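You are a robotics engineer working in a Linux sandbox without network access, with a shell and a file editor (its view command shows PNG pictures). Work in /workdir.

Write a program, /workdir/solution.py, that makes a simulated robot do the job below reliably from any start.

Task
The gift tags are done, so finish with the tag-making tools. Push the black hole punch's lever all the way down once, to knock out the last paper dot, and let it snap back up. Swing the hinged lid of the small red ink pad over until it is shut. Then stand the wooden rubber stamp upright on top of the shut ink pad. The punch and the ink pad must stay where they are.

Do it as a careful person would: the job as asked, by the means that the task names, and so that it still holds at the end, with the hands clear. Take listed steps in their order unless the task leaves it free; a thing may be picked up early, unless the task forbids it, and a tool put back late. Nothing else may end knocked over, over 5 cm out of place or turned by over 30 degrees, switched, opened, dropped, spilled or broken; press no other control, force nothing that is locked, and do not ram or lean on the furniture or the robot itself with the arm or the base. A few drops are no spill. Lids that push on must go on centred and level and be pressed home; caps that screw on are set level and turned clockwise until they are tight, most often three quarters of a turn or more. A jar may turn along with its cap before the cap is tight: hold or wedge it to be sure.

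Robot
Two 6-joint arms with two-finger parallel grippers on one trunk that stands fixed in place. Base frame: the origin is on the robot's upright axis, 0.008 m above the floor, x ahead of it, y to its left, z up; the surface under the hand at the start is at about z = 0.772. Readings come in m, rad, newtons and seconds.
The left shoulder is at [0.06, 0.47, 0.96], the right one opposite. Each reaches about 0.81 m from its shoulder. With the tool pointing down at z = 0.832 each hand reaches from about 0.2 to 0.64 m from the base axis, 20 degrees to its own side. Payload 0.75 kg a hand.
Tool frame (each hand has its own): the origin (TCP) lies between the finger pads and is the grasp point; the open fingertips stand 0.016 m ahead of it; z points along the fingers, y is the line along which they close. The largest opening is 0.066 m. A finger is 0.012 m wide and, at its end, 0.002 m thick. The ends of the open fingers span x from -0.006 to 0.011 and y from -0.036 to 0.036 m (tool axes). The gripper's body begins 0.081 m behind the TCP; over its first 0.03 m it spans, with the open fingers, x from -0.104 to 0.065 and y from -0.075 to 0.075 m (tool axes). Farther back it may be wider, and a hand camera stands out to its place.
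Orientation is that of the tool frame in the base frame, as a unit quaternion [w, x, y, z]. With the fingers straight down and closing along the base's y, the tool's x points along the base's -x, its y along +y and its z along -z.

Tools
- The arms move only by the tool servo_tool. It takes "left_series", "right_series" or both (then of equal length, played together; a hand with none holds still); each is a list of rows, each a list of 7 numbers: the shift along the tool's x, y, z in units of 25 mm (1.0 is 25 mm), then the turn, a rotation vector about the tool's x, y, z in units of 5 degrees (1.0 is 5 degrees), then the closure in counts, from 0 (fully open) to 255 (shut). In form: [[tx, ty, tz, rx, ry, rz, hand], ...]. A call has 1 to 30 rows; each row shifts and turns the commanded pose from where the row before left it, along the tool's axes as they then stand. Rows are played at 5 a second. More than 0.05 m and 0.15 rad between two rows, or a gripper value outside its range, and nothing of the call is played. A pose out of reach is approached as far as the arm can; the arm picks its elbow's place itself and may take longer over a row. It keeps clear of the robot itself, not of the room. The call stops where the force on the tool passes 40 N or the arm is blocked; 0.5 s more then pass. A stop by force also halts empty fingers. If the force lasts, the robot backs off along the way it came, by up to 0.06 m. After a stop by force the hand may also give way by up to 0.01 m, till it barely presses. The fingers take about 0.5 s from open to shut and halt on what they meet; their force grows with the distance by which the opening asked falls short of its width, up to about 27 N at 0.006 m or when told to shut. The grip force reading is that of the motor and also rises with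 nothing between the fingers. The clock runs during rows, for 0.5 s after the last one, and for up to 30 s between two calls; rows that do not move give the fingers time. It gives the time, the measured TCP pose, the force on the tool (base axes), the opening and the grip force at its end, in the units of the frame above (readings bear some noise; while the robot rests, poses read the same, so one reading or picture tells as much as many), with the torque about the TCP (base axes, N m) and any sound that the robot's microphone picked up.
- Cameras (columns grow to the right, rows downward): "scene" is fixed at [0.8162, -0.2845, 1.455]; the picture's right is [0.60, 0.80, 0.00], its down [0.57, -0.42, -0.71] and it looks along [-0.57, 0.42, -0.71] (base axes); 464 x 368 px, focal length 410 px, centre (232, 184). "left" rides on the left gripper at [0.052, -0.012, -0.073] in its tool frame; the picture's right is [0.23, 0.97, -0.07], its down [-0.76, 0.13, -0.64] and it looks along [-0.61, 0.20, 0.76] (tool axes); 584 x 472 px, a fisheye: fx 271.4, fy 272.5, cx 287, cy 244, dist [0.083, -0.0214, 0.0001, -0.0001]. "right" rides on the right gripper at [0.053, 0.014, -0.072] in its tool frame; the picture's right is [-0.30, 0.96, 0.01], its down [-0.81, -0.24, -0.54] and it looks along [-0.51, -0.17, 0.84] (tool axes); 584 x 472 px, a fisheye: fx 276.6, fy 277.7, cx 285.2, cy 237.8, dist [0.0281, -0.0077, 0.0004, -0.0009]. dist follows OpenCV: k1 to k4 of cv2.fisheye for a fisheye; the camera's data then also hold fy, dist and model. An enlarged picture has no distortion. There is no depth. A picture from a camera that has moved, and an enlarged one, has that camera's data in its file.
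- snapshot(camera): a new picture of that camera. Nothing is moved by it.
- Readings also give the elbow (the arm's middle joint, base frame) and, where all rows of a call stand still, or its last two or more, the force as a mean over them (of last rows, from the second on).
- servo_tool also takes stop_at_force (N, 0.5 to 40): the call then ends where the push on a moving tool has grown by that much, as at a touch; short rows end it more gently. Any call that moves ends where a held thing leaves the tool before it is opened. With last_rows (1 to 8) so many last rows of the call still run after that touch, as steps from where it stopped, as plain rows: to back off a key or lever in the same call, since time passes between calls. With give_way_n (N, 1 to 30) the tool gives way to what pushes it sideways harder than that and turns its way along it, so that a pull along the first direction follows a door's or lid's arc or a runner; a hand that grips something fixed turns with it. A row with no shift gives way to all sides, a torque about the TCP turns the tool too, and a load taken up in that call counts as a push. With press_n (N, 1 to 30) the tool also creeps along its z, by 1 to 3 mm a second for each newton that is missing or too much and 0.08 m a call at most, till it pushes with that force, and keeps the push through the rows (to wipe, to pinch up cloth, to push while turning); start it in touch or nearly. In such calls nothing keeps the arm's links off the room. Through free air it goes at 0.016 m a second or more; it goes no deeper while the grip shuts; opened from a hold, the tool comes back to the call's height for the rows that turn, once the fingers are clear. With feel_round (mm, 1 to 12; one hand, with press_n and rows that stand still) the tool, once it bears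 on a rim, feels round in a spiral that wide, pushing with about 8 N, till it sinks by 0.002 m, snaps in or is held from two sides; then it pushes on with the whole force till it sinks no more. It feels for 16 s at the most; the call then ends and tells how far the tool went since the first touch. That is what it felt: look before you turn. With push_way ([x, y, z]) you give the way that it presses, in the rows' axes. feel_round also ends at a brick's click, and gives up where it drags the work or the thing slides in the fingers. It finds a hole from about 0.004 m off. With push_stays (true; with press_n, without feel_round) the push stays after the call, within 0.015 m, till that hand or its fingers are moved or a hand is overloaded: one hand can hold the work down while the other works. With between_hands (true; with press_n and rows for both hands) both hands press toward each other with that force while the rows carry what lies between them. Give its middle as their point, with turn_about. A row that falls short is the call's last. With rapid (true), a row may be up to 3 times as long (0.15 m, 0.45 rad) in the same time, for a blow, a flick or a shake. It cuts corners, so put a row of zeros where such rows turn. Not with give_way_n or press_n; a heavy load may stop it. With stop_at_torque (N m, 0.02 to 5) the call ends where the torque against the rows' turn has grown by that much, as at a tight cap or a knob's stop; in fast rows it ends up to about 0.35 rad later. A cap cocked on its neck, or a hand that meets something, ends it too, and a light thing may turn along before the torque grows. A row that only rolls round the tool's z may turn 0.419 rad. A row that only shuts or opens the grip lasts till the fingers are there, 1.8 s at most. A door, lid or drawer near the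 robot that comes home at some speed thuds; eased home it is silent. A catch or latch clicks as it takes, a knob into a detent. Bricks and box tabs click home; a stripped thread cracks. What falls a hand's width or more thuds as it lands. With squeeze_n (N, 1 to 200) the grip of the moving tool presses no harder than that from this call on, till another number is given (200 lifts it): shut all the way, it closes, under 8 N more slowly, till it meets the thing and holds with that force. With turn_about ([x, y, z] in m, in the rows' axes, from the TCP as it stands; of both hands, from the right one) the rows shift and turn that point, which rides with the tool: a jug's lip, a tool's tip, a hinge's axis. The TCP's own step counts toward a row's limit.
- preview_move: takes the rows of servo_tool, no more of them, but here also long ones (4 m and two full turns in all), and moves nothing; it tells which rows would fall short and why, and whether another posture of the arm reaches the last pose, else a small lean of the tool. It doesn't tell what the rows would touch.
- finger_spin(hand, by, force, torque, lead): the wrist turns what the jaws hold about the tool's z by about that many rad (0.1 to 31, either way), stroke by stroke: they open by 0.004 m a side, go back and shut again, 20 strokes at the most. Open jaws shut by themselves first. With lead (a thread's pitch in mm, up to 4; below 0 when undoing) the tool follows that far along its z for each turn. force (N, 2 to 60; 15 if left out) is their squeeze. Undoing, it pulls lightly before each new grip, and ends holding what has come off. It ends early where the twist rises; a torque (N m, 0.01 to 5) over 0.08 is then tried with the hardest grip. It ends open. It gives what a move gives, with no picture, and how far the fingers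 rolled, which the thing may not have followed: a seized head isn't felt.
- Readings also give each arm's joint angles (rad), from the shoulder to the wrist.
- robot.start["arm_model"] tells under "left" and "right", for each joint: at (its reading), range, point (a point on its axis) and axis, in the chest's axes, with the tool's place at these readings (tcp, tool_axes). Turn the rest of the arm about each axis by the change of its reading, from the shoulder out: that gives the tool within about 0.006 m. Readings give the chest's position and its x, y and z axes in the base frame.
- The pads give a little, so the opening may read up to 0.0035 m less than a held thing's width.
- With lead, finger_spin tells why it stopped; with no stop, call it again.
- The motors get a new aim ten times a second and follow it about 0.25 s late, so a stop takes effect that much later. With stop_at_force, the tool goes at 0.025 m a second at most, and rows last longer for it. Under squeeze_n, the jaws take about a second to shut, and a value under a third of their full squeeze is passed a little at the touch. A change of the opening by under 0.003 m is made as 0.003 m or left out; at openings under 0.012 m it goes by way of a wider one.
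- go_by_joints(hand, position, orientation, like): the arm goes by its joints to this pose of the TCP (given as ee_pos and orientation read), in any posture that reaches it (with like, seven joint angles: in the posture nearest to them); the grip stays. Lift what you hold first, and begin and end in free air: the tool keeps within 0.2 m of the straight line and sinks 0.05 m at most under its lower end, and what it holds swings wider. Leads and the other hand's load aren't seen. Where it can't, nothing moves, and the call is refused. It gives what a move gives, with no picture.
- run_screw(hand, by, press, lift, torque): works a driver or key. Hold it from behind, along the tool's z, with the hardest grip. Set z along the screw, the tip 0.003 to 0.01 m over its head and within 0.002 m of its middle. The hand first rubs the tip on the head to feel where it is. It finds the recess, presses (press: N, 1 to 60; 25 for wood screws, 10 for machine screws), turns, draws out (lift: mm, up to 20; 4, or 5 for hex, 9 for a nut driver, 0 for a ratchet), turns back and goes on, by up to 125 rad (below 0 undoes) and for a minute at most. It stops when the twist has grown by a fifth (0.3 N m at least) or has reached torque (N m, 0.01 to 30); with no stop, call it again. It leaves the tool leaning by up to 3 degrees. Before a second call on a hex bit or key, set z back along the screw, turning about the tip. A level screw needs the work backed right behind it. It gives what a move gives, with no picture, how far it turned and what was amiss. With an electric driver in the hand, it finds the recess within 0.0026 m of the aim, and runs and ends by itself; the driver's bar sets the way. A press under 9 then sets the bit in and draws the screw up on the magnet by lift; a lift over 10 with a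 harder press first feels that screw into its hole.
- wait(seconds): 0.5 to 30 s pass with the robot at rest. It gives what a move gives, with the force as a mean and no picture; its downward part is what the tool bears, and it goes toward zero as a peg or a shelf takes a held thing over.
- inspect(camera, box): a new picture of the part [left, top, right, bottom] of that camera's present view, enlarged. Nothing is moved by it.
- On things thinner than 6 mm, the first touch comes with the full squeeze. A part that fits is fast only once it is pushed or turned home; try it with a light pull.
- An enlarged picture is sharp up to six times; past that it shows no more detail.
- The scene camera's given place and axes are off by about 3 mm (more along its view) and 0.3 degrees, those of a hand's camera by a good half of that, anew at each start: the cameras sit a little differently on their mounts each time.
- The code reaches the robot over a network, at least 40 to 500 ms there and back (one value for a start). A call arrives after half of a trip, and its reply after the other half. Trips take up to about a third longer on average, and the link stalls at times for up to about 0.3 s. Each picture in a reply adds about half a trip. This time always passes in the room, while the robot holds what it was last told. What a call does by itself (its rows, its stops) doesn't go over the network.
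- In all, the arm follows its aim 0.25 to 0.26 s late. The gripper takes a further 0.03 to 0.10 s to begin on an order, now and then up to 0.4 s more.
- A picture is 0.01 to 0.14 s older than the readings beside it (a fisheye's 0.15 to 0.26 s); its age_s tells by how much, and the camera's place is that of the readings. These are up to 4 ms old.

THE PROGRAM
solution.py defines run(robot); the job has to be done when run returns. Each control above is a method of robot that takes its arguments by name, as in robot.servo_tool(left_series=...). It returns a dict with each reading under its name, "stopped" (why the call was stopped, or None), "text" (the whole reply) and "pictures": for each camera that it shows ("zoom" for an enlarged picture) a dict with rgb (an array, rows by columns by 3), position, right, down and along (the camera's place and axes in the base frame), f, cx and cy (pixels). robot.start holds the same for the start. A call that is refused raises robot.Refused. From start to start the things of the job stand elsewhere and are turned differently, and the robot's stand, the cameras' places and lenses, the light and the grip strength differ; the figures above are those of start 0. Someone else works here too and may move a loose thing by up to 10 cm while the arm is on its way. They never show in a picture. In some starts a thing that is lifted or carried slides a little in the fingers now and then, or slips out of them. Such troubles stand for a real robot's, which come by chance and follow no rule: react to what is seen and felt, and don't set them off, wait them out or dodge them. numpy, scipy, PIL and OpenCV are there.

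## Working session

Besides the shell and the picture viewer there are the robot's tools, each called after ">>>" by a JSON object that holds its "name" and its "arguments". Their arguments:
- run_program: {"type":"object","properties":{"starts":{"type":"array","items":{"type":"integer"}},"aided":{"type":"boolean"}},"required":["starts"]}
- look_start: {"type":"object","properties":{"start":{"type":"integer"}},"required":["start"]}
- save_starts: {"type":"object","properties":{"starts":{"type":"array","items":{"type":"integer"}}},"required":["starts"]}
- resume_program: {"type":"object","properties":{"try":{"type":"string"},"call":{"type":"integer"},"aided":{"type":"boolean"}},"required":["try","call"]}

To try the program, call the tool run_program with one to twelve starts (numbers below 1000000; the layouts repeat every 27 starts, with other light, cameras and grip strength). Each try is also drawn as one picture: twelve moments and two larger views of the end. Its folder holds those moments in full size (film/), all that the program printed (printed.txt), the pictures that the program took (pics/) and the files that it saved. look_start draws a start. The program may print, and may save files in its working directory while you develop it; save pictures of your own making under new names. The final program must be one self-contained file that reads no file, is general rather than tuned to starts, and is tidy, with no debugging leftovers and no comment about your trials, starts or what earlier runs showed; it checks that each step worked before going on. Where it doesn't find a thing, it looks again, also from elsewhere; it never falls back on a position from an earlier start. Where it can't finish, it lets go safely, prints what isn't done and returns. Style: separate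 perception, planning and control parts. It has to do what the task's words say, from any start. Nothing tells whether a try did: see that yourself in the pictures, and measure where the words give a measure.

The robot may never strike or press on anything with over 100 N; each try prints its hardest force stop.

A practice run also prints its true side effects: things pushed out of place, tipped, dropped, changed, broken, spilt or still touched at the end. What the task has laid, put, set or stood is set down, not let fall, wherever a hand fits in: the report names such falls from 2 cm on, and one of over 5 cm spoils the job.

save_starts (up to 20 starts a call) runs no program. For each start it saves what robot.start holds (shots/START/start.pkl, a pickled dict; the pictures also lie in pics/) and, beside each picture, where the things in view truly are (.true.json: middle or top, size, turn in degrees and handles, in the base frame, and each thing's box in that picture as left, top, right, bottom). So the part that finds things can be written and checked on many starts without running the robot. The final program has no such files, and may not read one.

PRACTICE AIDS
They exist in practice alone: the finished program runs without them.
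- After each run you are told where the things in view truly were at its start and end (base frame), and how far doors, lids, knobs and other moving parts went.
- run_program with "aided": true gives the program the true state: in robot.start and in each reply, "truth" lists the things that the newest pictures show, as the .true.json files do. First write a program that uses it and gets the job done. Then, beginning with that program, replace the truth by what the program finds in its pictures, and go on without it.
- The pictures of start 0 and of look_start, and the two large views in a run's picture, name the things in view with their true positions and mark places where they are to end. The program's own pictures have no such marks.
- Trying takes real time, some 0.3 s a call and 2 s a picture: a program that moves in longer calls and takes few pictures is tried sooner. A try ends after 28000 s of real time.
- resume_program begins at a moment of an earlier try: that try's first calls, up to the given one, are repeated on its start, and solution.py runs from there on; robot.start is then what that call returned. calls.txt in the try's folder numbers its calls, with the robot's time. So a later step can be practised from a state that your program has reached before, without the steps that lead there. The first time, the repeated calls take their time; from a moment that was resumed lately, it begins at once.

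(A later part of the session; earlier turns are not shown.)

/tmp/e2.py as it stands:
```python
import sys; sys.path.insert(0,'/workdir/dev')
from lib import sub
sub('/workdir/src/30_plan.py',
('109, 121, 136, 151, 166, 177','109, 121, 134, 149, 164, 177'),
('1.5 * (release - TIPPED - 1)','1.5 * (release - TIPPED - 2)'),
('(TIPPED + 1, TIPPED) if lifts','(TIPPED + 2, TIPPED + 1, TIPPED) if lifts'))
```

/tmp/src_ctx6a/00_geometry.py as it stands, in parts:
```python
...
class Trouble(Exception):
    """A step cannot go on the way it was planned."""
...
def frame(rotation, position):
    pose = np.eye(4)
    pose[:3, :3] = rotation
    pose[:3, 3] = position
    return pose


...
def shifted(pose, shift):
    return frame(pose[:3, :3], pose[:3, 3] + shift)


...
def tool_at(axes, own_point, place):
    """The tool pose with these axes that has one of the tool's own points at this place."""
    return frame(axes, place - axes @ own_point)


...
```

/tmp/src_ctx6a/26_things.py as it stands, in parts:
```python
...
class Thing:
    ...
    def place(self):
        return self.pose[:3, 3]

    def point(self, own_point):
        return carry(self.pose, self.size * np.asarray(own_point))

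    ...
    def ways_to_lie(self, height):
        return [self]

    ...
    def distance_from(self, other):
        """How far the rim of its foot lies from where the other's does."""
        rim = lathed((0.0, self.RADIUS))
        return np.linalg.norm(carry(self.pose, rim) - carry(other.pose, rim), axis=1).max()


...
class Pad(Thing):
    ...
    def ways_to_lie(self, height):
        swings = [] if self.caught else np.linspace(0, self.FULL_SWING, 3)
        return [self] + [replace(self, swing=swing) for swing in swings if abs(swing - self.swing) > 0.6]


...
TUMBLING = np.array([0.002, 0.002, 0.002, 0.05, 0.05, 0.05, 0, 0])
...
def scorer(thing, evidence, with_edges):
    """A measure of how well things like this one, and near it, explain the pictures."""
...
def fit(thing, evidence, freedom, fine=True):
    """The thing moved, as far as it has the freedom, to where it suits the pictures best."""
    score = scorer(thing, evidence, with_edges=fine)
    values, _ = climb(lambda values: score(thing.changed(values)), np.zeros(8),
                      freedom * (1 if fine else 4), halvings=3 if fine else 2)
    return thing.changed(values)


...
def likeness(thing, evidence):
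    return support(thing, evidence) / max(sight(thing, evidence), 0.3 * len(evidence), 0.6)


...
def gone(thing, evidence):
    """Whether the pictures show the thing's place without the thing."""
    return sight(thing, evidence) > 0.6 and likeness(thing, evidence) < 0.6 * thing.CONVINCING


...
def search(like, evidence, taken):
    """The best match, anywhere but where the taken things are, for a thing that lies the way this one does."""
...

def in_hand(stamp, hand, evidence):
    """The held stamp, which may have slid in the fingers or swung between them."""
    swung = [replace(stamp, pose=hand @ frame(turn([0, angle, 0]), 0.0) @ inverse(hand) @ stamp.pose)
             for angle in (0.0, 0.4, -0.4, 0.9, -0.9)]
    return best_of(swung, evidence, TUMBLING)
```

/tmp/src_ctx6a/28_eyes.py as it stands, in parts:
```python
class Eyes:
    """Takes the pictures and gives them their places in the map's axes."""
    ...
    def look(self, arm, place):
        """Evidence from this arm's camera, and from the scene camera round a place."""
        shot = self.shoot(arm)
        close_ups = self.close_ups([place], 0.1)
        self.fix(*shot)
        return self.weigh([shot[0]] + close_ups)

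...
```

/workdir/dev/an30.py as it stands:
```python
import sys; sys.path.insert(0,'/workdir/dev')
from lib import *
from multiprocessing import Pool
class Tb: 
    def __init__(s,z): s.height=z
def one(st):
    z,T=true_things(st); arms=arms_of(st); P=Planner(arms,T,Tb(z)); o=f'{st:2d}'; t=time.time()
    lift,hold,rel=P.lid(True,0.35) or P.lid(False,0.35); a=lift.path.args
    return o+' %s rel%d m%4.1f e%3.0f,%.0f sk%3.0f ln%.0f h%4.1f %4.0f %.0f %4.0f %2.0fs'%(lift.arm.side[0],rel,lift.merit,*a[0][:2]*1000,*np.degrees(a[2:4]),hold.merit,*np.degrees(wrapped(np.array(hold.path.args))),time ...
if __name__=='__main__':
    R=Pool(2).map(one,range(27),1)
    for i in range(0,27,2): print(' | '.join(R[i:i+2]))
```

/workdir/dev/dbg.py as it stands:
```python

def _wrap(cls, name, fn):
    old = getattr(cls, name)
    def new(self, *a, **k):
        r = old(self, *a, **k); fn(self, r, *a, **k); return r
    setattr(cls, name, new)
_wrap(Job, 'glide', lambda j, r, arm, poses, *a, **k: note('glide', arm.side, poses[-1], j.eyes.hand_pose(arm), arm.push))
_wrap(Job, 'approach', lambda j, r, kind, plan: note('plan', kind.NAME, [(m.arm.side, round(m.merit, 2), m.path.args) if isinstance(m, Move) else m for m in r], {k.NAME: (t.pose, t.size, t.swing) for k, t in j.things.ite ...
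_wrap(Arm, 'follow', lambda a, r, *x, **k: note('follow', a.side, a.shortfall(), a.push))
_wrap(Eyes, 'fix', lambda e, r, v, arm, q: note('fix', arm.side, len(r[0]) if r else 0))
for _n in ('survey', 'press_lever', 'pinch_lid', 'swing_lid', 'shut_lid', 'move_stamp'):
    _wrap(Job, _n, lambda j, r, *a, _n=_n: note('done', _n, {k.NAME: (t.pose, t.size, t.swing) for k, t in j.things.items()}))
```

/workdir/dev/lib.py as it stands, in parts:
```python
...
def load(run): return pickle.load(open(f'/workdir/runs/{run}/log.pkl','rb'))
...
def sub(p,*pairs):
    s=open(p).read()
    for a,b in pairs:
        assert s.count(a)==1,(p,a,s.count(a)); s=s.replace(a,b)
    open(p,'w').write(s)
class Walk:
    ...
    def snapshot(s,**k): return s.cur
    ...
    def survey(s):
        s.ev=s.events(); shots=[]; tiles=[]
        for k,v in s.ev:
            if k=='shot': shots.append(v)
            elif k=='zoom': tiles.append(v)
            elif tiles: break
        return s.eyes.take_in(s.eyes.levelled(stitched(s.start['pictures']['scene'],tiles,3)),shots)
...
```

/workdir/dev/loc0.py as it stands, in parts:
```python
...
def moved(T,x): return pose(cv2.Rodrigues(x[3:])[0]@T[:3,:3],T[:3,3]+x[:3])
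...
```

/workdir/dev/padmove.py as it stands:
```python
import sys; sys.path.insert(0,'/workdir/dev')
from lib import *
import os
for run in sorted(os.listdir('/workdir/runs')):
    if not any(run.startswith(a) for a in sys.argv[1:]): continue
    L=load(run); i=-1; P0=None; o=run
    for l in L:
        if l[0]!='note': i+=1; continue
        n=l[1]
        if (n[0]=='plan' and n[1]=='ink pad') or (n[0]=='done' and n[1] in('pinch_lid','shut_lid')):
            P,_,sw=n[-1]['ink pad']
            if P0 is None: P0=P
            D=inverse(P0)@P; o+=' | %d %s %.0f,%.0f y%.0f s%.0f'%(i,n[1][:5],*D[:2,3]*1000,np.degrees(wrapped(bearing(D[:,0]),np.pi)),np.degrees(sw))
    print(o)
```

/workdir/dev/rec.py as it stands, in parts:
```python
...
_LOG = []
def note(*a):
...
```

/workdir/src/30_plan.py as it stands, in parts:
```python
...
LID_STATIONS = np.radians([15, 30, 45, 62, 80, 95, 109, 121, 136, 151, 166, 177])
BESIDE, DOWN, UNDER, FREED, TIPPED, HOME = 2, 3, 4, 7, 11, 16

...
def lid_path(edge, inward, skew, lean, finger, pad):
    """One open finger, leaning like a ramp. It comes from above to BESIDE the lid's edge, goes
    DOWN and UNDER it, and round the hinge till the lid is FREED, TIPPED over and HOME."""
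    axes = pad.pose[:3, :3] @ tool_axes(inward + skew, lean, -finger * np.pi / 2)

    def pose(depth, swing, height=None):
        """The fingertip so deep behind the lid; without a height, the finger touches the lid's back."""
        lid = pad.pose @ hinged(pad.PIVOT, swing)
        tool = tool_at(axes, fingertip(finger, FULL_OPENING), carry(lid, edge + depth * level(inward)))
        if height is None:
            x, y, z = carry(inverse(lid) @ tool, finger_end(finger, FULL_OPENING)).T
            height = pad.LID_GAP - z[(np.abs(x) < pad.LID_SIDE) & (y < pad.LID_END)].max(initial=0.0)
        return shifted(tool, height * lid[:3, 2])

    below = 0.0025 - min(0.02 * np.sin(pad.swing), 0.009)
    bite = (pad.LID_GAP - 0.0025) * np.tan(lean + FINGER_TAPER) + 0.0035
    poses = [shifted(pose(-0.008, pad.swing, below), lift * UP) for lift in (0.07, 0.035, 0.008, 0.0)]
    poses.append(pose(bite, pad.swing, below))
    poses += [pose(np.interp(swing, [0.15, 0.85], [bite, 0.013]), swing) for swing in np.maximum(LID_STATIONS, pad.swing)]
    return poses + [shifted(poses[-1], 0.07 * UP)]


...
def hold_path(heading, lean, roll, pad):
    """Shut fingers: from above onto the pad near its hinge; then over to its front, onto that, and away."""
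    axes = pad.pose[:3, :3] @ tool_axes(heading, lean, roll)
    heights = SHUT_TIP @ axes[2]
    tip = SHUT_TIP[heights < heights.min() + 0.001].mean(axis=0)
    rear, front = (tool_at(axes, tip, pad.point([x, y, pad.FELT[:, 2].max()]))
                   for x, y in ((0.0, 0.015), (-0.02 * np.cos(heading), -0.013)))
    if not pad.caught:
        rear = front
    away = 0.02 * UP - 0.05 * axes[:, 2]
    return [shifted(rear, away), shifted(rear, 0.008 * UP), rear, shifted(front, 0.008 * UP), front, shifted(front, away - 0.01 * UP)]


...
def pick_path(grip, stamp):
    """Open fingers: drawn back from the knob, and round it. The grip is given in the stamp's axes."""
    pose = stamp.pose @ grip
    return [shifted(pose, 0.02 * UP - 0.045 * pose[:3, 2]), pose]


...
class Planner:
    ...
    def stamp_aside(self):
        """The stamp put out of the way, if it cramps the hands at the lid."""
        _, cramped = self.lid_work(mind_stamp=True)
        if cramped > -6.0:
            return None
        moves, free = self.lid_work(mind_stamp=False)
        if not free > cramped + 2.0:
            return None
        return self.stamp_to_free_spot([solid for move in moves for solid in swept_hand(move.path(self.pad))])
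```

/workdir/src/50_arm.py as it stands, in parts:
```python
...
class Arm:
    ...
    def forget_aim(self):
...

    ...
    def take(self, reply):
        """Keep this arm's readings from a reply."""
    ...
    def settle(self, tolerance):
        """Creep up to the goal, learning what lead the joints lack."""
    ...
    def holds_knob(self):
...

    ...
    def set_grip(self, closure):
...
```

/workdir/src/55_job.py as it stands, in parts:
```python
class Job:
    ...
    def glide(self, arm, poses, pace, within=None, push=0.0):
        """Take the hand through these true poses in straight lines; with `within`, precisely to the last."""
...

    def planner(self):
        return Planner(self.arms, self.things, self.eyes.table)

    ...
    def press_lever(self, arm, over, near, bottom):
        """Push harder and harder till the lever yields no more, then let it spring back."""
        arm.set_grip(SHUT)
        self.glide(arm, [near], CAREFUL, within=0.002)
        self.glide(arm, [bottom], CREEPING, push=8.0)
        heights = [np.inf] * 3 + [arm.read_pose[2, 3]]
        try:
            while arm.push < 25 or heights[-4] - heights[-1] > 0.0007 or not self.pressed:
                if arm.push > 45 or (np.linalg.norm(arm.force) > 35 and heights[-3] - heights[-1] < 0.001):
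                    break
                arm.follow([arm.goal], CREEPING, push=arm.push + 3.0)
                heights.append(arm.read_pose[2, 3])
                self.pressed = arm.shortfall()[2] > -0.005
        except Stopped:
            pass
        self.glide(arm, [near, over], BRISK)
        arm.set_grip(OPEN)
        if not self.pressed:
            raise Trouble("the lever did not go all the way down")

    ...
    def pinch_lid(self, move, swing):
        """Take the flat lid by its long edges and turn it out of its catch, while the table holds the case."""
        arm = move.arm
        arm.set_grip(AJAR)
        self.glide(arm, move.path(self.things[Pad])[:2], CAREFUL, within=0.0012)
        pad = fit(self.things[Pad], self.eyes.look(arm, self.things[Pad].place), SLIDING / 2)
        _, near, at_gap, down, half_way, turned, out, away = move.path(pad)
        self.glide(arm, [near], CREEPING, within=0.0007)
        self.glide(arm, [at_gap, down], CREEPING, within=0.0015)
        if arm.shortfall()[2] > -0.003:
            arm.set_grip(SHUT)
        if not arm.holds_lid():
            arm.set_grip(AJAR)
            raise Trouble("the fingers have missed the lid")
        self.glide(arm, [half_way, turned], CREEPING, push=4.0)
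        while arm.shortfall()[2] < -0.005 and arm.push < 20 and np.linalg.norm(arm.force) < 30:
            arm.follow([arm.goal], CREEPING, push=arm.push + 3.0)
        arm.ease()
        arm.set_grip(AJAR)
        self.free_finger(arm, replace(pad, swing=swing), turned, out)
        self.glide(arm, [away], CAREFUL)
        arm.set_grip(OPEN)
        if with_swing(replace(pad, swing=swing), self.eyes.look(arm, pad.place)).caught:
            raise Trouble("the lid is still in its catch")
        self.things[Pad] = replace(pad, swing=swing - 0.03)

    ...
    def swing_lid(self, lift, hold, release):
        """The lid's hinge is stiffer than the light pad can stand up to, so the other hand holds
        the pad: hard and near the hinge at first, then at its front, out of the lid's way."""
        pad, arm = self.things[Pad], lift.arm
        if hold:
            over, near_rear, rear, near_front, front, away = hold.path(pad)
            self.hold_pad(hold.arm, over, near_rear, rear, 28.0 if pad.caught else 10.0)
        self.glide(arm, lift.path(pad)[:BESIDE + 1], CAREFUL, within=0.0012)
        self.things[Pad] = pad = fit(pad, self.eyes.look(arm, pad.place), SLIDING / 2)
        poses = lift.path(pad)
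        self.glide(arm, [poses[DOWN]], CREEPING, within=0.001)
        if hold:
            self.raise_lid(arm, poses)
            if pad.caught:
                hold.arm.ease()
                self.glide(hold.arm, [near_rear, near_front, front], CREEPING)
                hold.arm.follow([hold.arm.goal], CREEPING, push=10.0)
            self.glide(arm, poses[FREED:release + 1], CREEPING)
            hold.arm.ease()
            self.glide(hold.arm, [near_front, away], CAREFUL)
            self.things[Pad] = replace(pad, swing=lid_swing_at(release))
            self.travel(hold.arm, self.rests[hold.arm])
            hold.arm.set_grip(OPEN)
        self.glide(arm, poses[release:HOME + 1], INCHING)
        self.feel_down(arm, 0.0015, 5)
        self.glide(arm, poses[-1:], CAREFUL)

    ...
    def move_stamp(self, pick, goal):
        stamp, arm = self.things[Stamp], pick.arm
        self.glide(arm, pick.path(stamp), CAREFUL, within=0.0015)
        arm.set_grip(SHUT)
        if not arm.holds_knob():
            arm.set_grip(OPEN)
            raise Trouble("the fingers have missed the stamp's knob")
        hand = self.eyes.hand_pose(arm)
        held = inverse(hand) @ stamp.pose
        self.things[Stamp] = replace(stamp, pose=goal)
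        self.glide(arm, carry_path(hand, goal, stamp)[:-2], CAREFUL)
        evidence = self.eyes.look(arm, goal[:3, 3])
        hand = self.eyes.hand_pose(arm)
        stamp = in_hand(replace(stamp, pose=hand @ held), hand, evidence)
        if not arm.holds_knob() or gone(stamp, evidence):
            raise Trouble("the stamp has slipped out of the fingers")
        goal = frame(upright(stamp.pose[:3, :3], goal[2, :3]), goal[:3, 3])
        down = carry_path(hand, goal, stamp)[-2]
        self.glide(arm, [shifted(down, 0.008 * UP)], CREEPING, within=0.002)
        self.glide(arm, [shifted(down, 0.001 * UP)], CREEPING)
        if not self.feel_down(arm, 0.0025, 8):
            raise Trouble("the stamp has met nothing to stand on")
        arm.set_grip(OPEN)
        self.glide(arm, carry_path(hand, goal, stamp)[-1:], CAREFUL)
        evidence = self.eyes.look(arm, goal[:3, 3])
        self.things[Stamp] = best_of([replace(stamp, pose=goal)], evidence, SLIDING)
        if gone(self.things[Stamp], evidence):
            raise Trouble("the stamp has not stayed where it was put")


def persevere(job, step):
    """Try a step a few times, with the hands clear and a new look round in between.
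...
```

```bash
cd /workdir && cp -r src /tmp/src_ctx6b && python /tmp/e2.py && python - <<'EOF'
import sys; sys.path.insert(0,'/workdir/dev')
from lib import sub
sub('/workdir/src/30_plan.py',('(-0.02 * np.cos(heading), -0.013)','(np.clip(-0.05 * np.cos(heading), -0.026, 0.026), -0.016)'),
('1.5 * (release - TIPPED - 2)','{TIPPED: -6.0, TIPPED + 1: -1.5}.get(release, 0.0)'))
EOF
export OMP_NUM_THREADS=1 OPENBLAS_NUM_THREADS=1; timeout 570 python dev/an30.py
```

```text
 0 l rel13 m 0.0 e  0,83 sk  0 ln58 h-3.0   55 52   45  6s |  1 l rel13 m-1.4 e 22,83 sk-15 ln58 h-2.2   77 52   90  5s
 2 l rel13 m-0.5 e 37,74 sk 15 ln58 h-2.5   81 52  -90  7s |  3 l rel13 m-1.4 e-37,69 sk  0 ln58 h-2.0   99 52   90  5s
 4 l rel13 m-1.2 e-37,69 sk 30 ln58 h-2.8  126 52   90  8s |  5 r rel12 m-0.6 e 37,74 sk-30 ln58 h-1.6   56 42  -45  8s
 6 l rel13 m-0.1 e 22,83 sk  0 ln58 h-2.9   88 42   90  5s |  7 l rel13 m 0.0 e  0,83 sk  0 ln58 h-2.6   66 52   90  6s
 8 r rel12 m-0.1 e-22,83 sk 15 ln58 h-4.2  134 20  -45  6s |  9 l rel13 m-1.2 e-37,74 sk-15 ln58 h-2.1   77 52   90  6s
10 l rel13 m-1.1 e  0,83 sk 15 ln44 h-3.1   43 52   45  6s | 11 l rel13 m 0.0 e  0,83 sk  0 ln58 h-2.0   82 52   90  7s
12 r rel13 m-0.2 e-22,83 sk-15 ln58 h-2.4   89 52    0 10s | 13 l rel13 m-3.3 e-37,74 sk 15 ln58 h-2.2  106 52   90  8s
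14 r rel13 m-3.0 e 22,83 sk-30 ln58 h-2.4  116 52   90  4s | 15 l rel13 m-2.3 e 22,83 sk 30 ln51 h-2.2  107 52   90  3s
16 r rel12 m-0.3 e-22,83 sk 30 ln58 h-4.1  164 32 -135  6s | 17 l rel13 m-0.9 e-22,83 sk 15 ln58 h-1.9   88 52   90  4s
18 r rel13 m-1.5 e 22,83 sk-15 ln51 h-3.1  142 52  135  9s | 19 r rel12 m-5.0 e  0,83 sk-45 ln44 h-1.6   72 52    0  4s
20 r rel12 m-0.0 e-22,83 sk  0 ln58 h-2.2  154 32 -135  6s | 21 l rel13 m-0.4 e 37,74 sk-15 ln58 h-3.5   36 52 -135  7s
22 r rel12 m-0.2 e 22,83 sk-15 ln58 h-2.3  161 52  -45  8s | 23 r rel12 m-0.0 e-22,83 sk  0 ln58 h-3.2  148 32 -135  5s
24 r rel13 m-0.4 e 37,74 sk  0 ln58 h-1.9   85 52   90  5s | 25 r rel13 m-0.2 e  0,83 sk  0 ln58 h-2.5  118 52   90  4s
26 l rel13 m-4.8 e-37,63 sk-15 ln44 h-2.7   84 52    0  5s
```

```bash
cd /workdir && python - <<'EOF'
import sys; sys.path.insert(0,'/workdir/dev')
from lib import sub
sub('/workdir/src/30_plan.py',
('hold.merit + {TIPPED: -6.0, TIPPED + 1: -1.5}.get(release, 0.0)','hold.merit - 1.5 * (LEANING - release) ** 2'),
('BESIDE, DOWN, UNDER, FREED, TIPPED, HOME = 2, 3, 4, 7, 11, 16','BESIDE, DOWN, UNDER, FREED, TIPPED, LEANING, HOME = 2, 3, 4, 7, 11, 13, 16'),
('till the lid is FREED, TIPPED over and HOME.','till the lid is FREED, TIPPED, LEANING and HOME.'),
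('(TIPPED + 2, TIPPED + 1, TIPPED) if lifts','range(LEANING, TIPPED - 1, -1) if lifts'),
('''    rear, front = (tool_at(axes, tip, pad.point([x, y, pad.FELT[:, 2].max()]))
                   for x, y in ((0.0, 0.015), (np.clip(-0.05 * np.cos(heading), -0.026, 0.026), -0.016)))
''','''    spots = [(0.0, 0.015), (np.clip(-0.05 * np.cos(heading), -0.026, 0.026), -0.016)]
    rear, front = (tool_at(axes, tip, pad.point([x, y, pad.FELT[:, 2].max()])) for x, y in spots)
'''),
('if cramped > -6.0:','if cramped > -7.0:'))
sub('/workdir/src/55_job.py',
('''    def planner(self):
''','''    def last_look(self, arm, kind):
        """The thing as it lies just before the fingers touch it; it must not have been moved."""
        thing = self.things[kind]
        evidence = self.eyes.look(arm, thing.place)
        seen = fit(thing, evidence, SLIDING / 2)
        if gone(seen, evidence) or seen.distance_from(thing) > 0.004 + 0.25 * thing.RADIUS:
            raise Trouble(f"the {kind.NAME} is no longer where it was")
        return seen

    def planner(self):
'''),
('''        self.glide(arm, [near], CAREFUL, within=0.002)
        self.glide(arm, [bottom]''','''        self.glide(arm, [near], CAREFUL, within=0.002)
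        self.last_look(arm, Punch)
        self.glide(arm, [bottom]'''),
('''        pad = fit(self.things[Pad], self.eyes.look(arm, self.things[Pad].place), SLIDING / 2)
''','''        pad = self.last_look(arm, Pad)
'''),
('''        self.things[Pad] = pad = fit(pad, self.eyes.look(arm, pad.place), SLIDING / 2)
''','''        self.things[Pad] = pad = self.last_look(arm, Pad)
'''),
('''        self.glide(arm, pick.path(stamp), CAREFUL, within=0.0015)
''','''        for pose in pick.path(stamp)[1:]:
            self.glide(arm, [pose], CAREFUL)
            self.last_look(arm, Stamp)
        arm.settle(0.0015)
'''))
sub('/workdir/src/30_plan.py',
('''    """Open fingers: drawn back from the knob, and round it. The grip is given in the stamp's axes."""
    pose = stamp.pose @ grip
    return [shifted(pose, 0.02 * UP - 0.045 * pose[:3, 2]), pose]
''','''    """Open fingers: drawn back from the knob, near it and round it. The grip is given in the stamp's axes."""
    pose = stamp.pose @ grip
    return [shifted(pose, share * (0.02 * UP - 0.045 * pose[:3, 2])) for share in (1.0, 0.5, 0.0)]
'''))
EOF
cat >> dev/dbg.py <<'EOF'
_wrap(Job, 'last_look', lambda j, r, arm, kind: note('last', kind.NAME[-5:], round(r.distance_from(j.things[kind]) * 1000, 1)))
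_wrap(Planner, 'rocking', lambda *a: print('ROCK'))
EOF
bash dev/mk.sh dev/dbg.py
```

```text
(no output)
```

>>> {"name": "run_program", "arguments": {"starts": [22,134,35]}}

```text
start 22: the program ran to its end; ended at 319 s after 155 calls; force stops 0; side effects: none; picture: runs/045_start22/film.png
truly, at the start (base frame, m): hole punch lever middle [0.437, 0.126, 0.839], turned to -0.0 degrees (shut 0.0, open 16.0); ink pad lid middle [0.435, -0.119, 0.792], turned to -0.0 degrees (shut 0.0, open 180.0); rubber stamp middle [0.446, -0.221, 0.821], turned -129.0 degrees; red ink pad middle [0.449, -0.064, 0.79], turned 165.0 degrees; hole punch middle [0.446, 0.122, 0.8], turned -115.0 degrees; fox card middle [0.554, -0.151, 0.782], turned -100.0 degrees; paper hat cutout middle [0.563, -0.09, 0.783], turned 69.0 degrees; frosted paper sprig middle [0.598, -0.171, 0.782], turned 43.0 degrees; paper deer cutout middle [0.62, -0.19, 0.783], turned 21.0 degrees; paper baubles cutout middle [0.623, -0.115, 0.783], turned -133.0 degrees; plywood sledge shape middle [0.609, -0.08, 0.784], turned 67.0 degrees; greeting card middle [0.591, 0.171, 0.782], turned -86.0 degrees; paper poinsettia middle [0.612, -0.077, 0.782], turned 60.0 degrees; foam tape roll middle [0.599, -0.012, 0.786], turned -92.0 degrees; paper snowball cutout middle [0.642, -0.104, 0.782], turned 9.0 degrees; paper poinsettia middle [0.629, -0.062, 0.782], turned -17.0 degrees
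truly, at the end (base frame, m): hole punch lever middle [0.437, 0.126, 0.839], turned to -0.0 degrees (shut 0.0, open 16.0); ink pad lid middle [0.45, -0.06, 0.797], turned to 180.0 degrees (shut 0.0, open 180.0); rubber stamp middle [0.45, -0.058, 0.838], turned 159.0 degrees; red ink pad middle [0.45, -0.058, 0.79], turned 161.0 degrees; hole punch middle [0.447, 0.122, 0.8], turned -115.0 degrees; fox card middle [0.554, -0.151, 0.782], turned -100.0 degrees; greeting card middle [0.591, 0.171, 0.782], turned -86.0 degrees; patterned paper sheet middle [0.614, 0.333, 0.782], its own corners [[0.556, 0.405, 0.782], [0.542, 0.275, 0.782], [0.671, 0.261, 0.782], [0.685, 0.391, 0.782]], 100% lying open; clear wrapper middle [0.568, -0.499, 0.787], its own corners [[0.534, -0.494, 0.782], [0.541, -0.518, 0.782], [0.601, -0.497, 0.782], [0.597, -0.483, 0.782]], 72% lying open
truly, parts that move: hole punch lever turns from 0 (shut) to 16 (open) degrees: -0 at the start, -0 to 16 on the way, -0 at the end; ink pad lid turns from 0 (shut) to 180 (open) degrees: -0 at the start, -0 to 180 on the way, 180 at the end
Done: the punch was pressed once, and the stamp stands on the shut ink pad.

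start 134: the program ran to its end; ended at 335 s after 163 calls; force stops 0; side effects: none; picture: runs/045_start134/film.png
truly, at the start (base frame, m): hole punch lever middle [0.484, 0.134, 0.842], turned to -0.0 degrees (shut 0.0, open 16.0); ink pad lid middle [0.533, 0.026, 0.797], turned to -0.0 degrees (shut 0.0, open 180.0); rubber stamp middle [0.469, -0.225, 0.825], turned 145.0 degrees; red ink pad middle [0.532, -0.03, 0.794], turned -1.0 degrees; fox card middle [0.573, -0.177, 0.787], turned -34.0 degrees; paper hat cutout middle [0.593, -0.12, 0.787], turned 103.0 degrees; frosted paper sprig middle [0.62, -0.195, 0.787], turned 39.0 degrees; hole punch middle [0.494, 0.132, 0.805], turned -102.0 degrees; plywood sledge shape middle [0.637, -0.105, 0.789], turned 64.0 degrees; paper poinsettia middle [0.64, -0.102, 0.787], turned 56.0 degrees; paper baubles cutout middle [0.649, -0.142, 0.788], turned -136.0 degrees; foam tape roll middle [0.632, -0.037, 0.791], turned -96.0 degrees; paper deer cutout middle [0.641, -0.216, 0.787], turned 17.0 degrees; paper poinsettia middle [0.659, -0.089, 0.787], turned -21.0 degrees; paper snowball cutout middle [0.669, -0.131, 0.787], turned 5.0 degrees; paper poinsettia middle [0.671, -0.111, 0.787], turned -8.0 degrees
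truly, at the end (base frame, m): hole punch lever middle [0.485, 0.134, 0.842], turned to -0.0 degrees (shut 0.0, open 16.0); ink pad lid middle [0.533, -0.028, 0.802], turned to 180.0 degrees (shut 0.0, open 180.0); rubber stamp middle [0.532, -0.031, 0.843], turned 177.0 degrees; red ink pad middle [0.533, -0.03, 0.794], turned -2.0 degrees; hole punch middle [0.494, 0.132, 0.805], turned -102.0 degrees; fox card middle [0.573, -0.177, 0.787], turned -34.0 degrees
truly, parts that move: hole punch lever turns from 0 (shut) to 16 (open) degrees: -0 at the start, -0 to 16 on the way, -0 at the end; ink pad lid turns from 0 (shut) to 180 (open) degrees: -0 at the start, -0 to 180 on the way, 180 at the end
Done: the punch was pressed once, and the stamp stands on the shut ink pad.

start 35: the program ran to its end; ended at 348 s after 164 calls; force stops 0; side effects: none; picture: runs/045_start35/film.png
truly, at the start (base frame, m): hole punch lever middle [0.477, 0.149, 0.828], turned to -0.0 degrees (shut 0.0, open 16.0); ink pad lid middle [0.412, -0.032, 0.783], turned to -0.0 degrees (shut 0.0, open 180.0); rubber stamp middle [0.474, -0.156, 0.812], turned -162.0 degrees; red ink pad middle [0.451, 0.008, 0.781], turned 136.0 degrees; hole punch middle [0.486, 0.146, 0.791], turned -108.0 degrees; fox card middle [0.573, -0.203, 0.773], turned -22.0 degrees; paper hat cutout middle [0.601, -0.102, 0.773], turned 157.0 degrees; greeting card middle [0.626, 0.166, 0.773], turned -38.0 degrees; foam tape roll middle [0.63, -0.008, 0.777], turned -93.0 degrees; frosted paper sprig middle [0.626, -0.167, 0.773], turned 42.0 degrees; plywood sledge shape middle [0.638, -0.076, 0.775], turned 66.0 degrees; paper poinsettia middle [0.642, -0.073, 0.773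], turned 59.0 degrees; paper baubles cutout middle [0.652, -0.112, 0.774], turned -134.0 degrees; paper deer cutout middle [0.648, -0.187, 0.774], turned 20.0 degrees; paper poinsettia middle [0.659, -0.059, 0.773], turned -18.0 degrees; paper snowball cutout middle [0.671, -0.101, 0.773], turned 8.0 degrees
truly, at the end (base frame, m): hole punch lever middle [0.477, 0.149, 0.828], turned to -0.0 degrees (shut 0.0, open 16.0); ink pad lid middle [0.451, 0.009, 0.788], turned to 180.0 degrees (shut 0.0, open 180.0); rubber stamp middle [0.451, 0.006, 0.829], turned 137.0 degrees; red ink pad middle [0.452, 0.01, 0.781], turned 138.0 degrees; hole punch middle [0.487, 0.146, 0.791], turned -108.0 degrees; fox card middle [0.573, -0.203, 0.773], turned -22.0 degrees
truly, parts that move: hole punch lever turns from 0 (shut) to 16 (open) degrees: -0 at the start, -0 to 16 on the way, -0 at the end; ink pad lid turns from 0 (shut) to 180 (open) degrees: -0 at the start, -0 to 180 on the way, 180 at the end
Done: the punch was pressed once, and the stamp stands on the shut ink pad.
```

```bash
cd /workdir && python - <<'EOF'
import sys; sys.path.insert(0,'/workdir/dev')
from lib import *
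for run in ('045_start22','045_start134','045_start35'):
    print(run,[l[1][1]+' %.1f'%l[1][2] for l in load(run) if l[0]=='note' and l[1][0]=='last'])
sub('/workdir/src/26_things.py',
('''def in_hand(stamp''','''def as_fallen(stamp, pad, evidence):
    """The stamp after a fall by the pad: on the table, or else on the pad or leaning against it."""
    ways = [way for height in (pad.place[2], pad.point(pad.TOP)[2]) for way in stamp.ways_to_lie(height)[1:]]
    resting = [search(way, evidence, []) for way in ways]
    tumbled = [fit(fit(each, evidence, TUMBLING, fine=False), evidence, TUMBLING) for each in resting]
    score = scorer(stamp, evidence, True)
    resting, tumbled = max(resting, key=score), max(tumbled, key=score)
    return tumbled if score(tumbled) > 1.15 * score(resting) else resting


def in_hand(stamp'''))
EOF
python dev/padmove.py 045
cat > dev/x_drop.py <<'EOF'

def run(robot):
    import pickle
    now = robot.start
    robot.start = pickle.load(open(f'/workdir/runs/{RUN}/log.pkl', 'rb'))[0][2]; _LOG[0] = ('start', {}, robot.start)
    j = Job(robot)
    for a in j.arms: a.take(now); a.forget_aim()
    j.things[Pad] = Pad(frame(np.eye(3), [0.45, 0, Z]), swing=np.pi)
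    j.survey(); state = {}
    _glide, _survey = Job.glide, Job.survey
    def g(self, arm, poses, *a, **k):
        if arm.holds_knob() and len(poses) == 8 and OFFS:
            off = self.things[Pad].pose[:3, :3] @ [*OFFS.pop(0), 0] / 1000
            _glide(self, arm, poses + [shifted(poses[-1], off)], *a, **k)
            arm.set_grip(OPEN); raise Trouble('DROP')
        return _glide(self, arm, poses, *a, **k)
    _take = Eyes.take_in
    def ti(self, *a): state['ev'] = _take(self, *a); return state['ev']
    def s(self):
        like = self.things[Stamp]
        try: _survey(self)
        except Trouble as e: print(e)
        ev = state['ev']; f = as_fallen(self.things[Stamp], self.things[Pad], ev)
        z = robot.snapshot(camera='scene'); T = {t['name']: t for t in (z['truth']['things'] if isinstance(z['truth'], dict) else z['truth'])}
        c = np.array(T['rubber stamp']['centre'])
        print('true', (c * 1000).round(), 'pad', (np.array(T['red ink pad']['centre'])[:2] * 1000).round(), (self.things[Pad].place[:2] * 1000).round(), round(self.things[Pad].swing, 2),
              *['| %s t%.0f l%.2f' % (((t.point([0, 0, 0.039]) - c) * 1000).round(), np.degrees(t.tilt), likeness(t, ev)) for t in (self.things[Stamp], f)])
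        n = state['n'] = state.get('n', 0) + 1
        pickle.dump(([(e.view.__dict__) for e in ev], c), open(f'ev{n}.pkl', 'wb')) if 0 else None
        self.things[Stamp] = f
    Job.glide, Job.survey, Eyes.take_in = g, s, ti
    print(persevere(j, j.stand_stamp))
EOF
echo "RUN, Z, OFFS = '045_start35', 0.773, [(42,0),(0,28),(-50,5),(30,-24)]" > /tmp/p.py; bash dev/mk.sh dev/dbg.py dev/x_drop.py /tmp/p.py; grep -n servo runs/045_start35/calls.txt | sed -n '84,104p' | cut -d: -f2 | cut -d' ' -f1 | tr '\n' ' '
```

```text
045_start22 ['punch 0.6', 'k pad 0.1', 'k pad 0.4', 'stamp 0.1', 'stamp 0.3']
045_start134 ['punch 0.3', 'k pad 0.3', 'k pad 0.4', 'stamp 0.0', 'stamp 0.2']
045_start35 ['punch 0.4', 'k pad 0.8', 'k pad 0.7', 'stamp 0.2', 'stamp 0.0']
045_start134 | 54 ink p 0,0 y0 s0 | 77 pinch 0,-0 y-0 s20 | 83 ink p 1,0 y-2 s20 | 138 shut_ 1,1 y-1 s180
045_start22 | 54 ink p 0,0 y0 s0 | 73 pinch 0,-0 y0 s20 | 78 ink p -1,-2 y0 s20 | 128 shut_ 1,-5 y-4 s180
045_start35 | 53 ink p 0,0 y0 s0 | 80 pinch 0,-0 y1 s20 | 85 ink p 0,2 y0 s20 | 138 shut_ 1,3 y1 s180
132 139 143 146 149 150 151 152 155 156 157 158 159 160 163 
```

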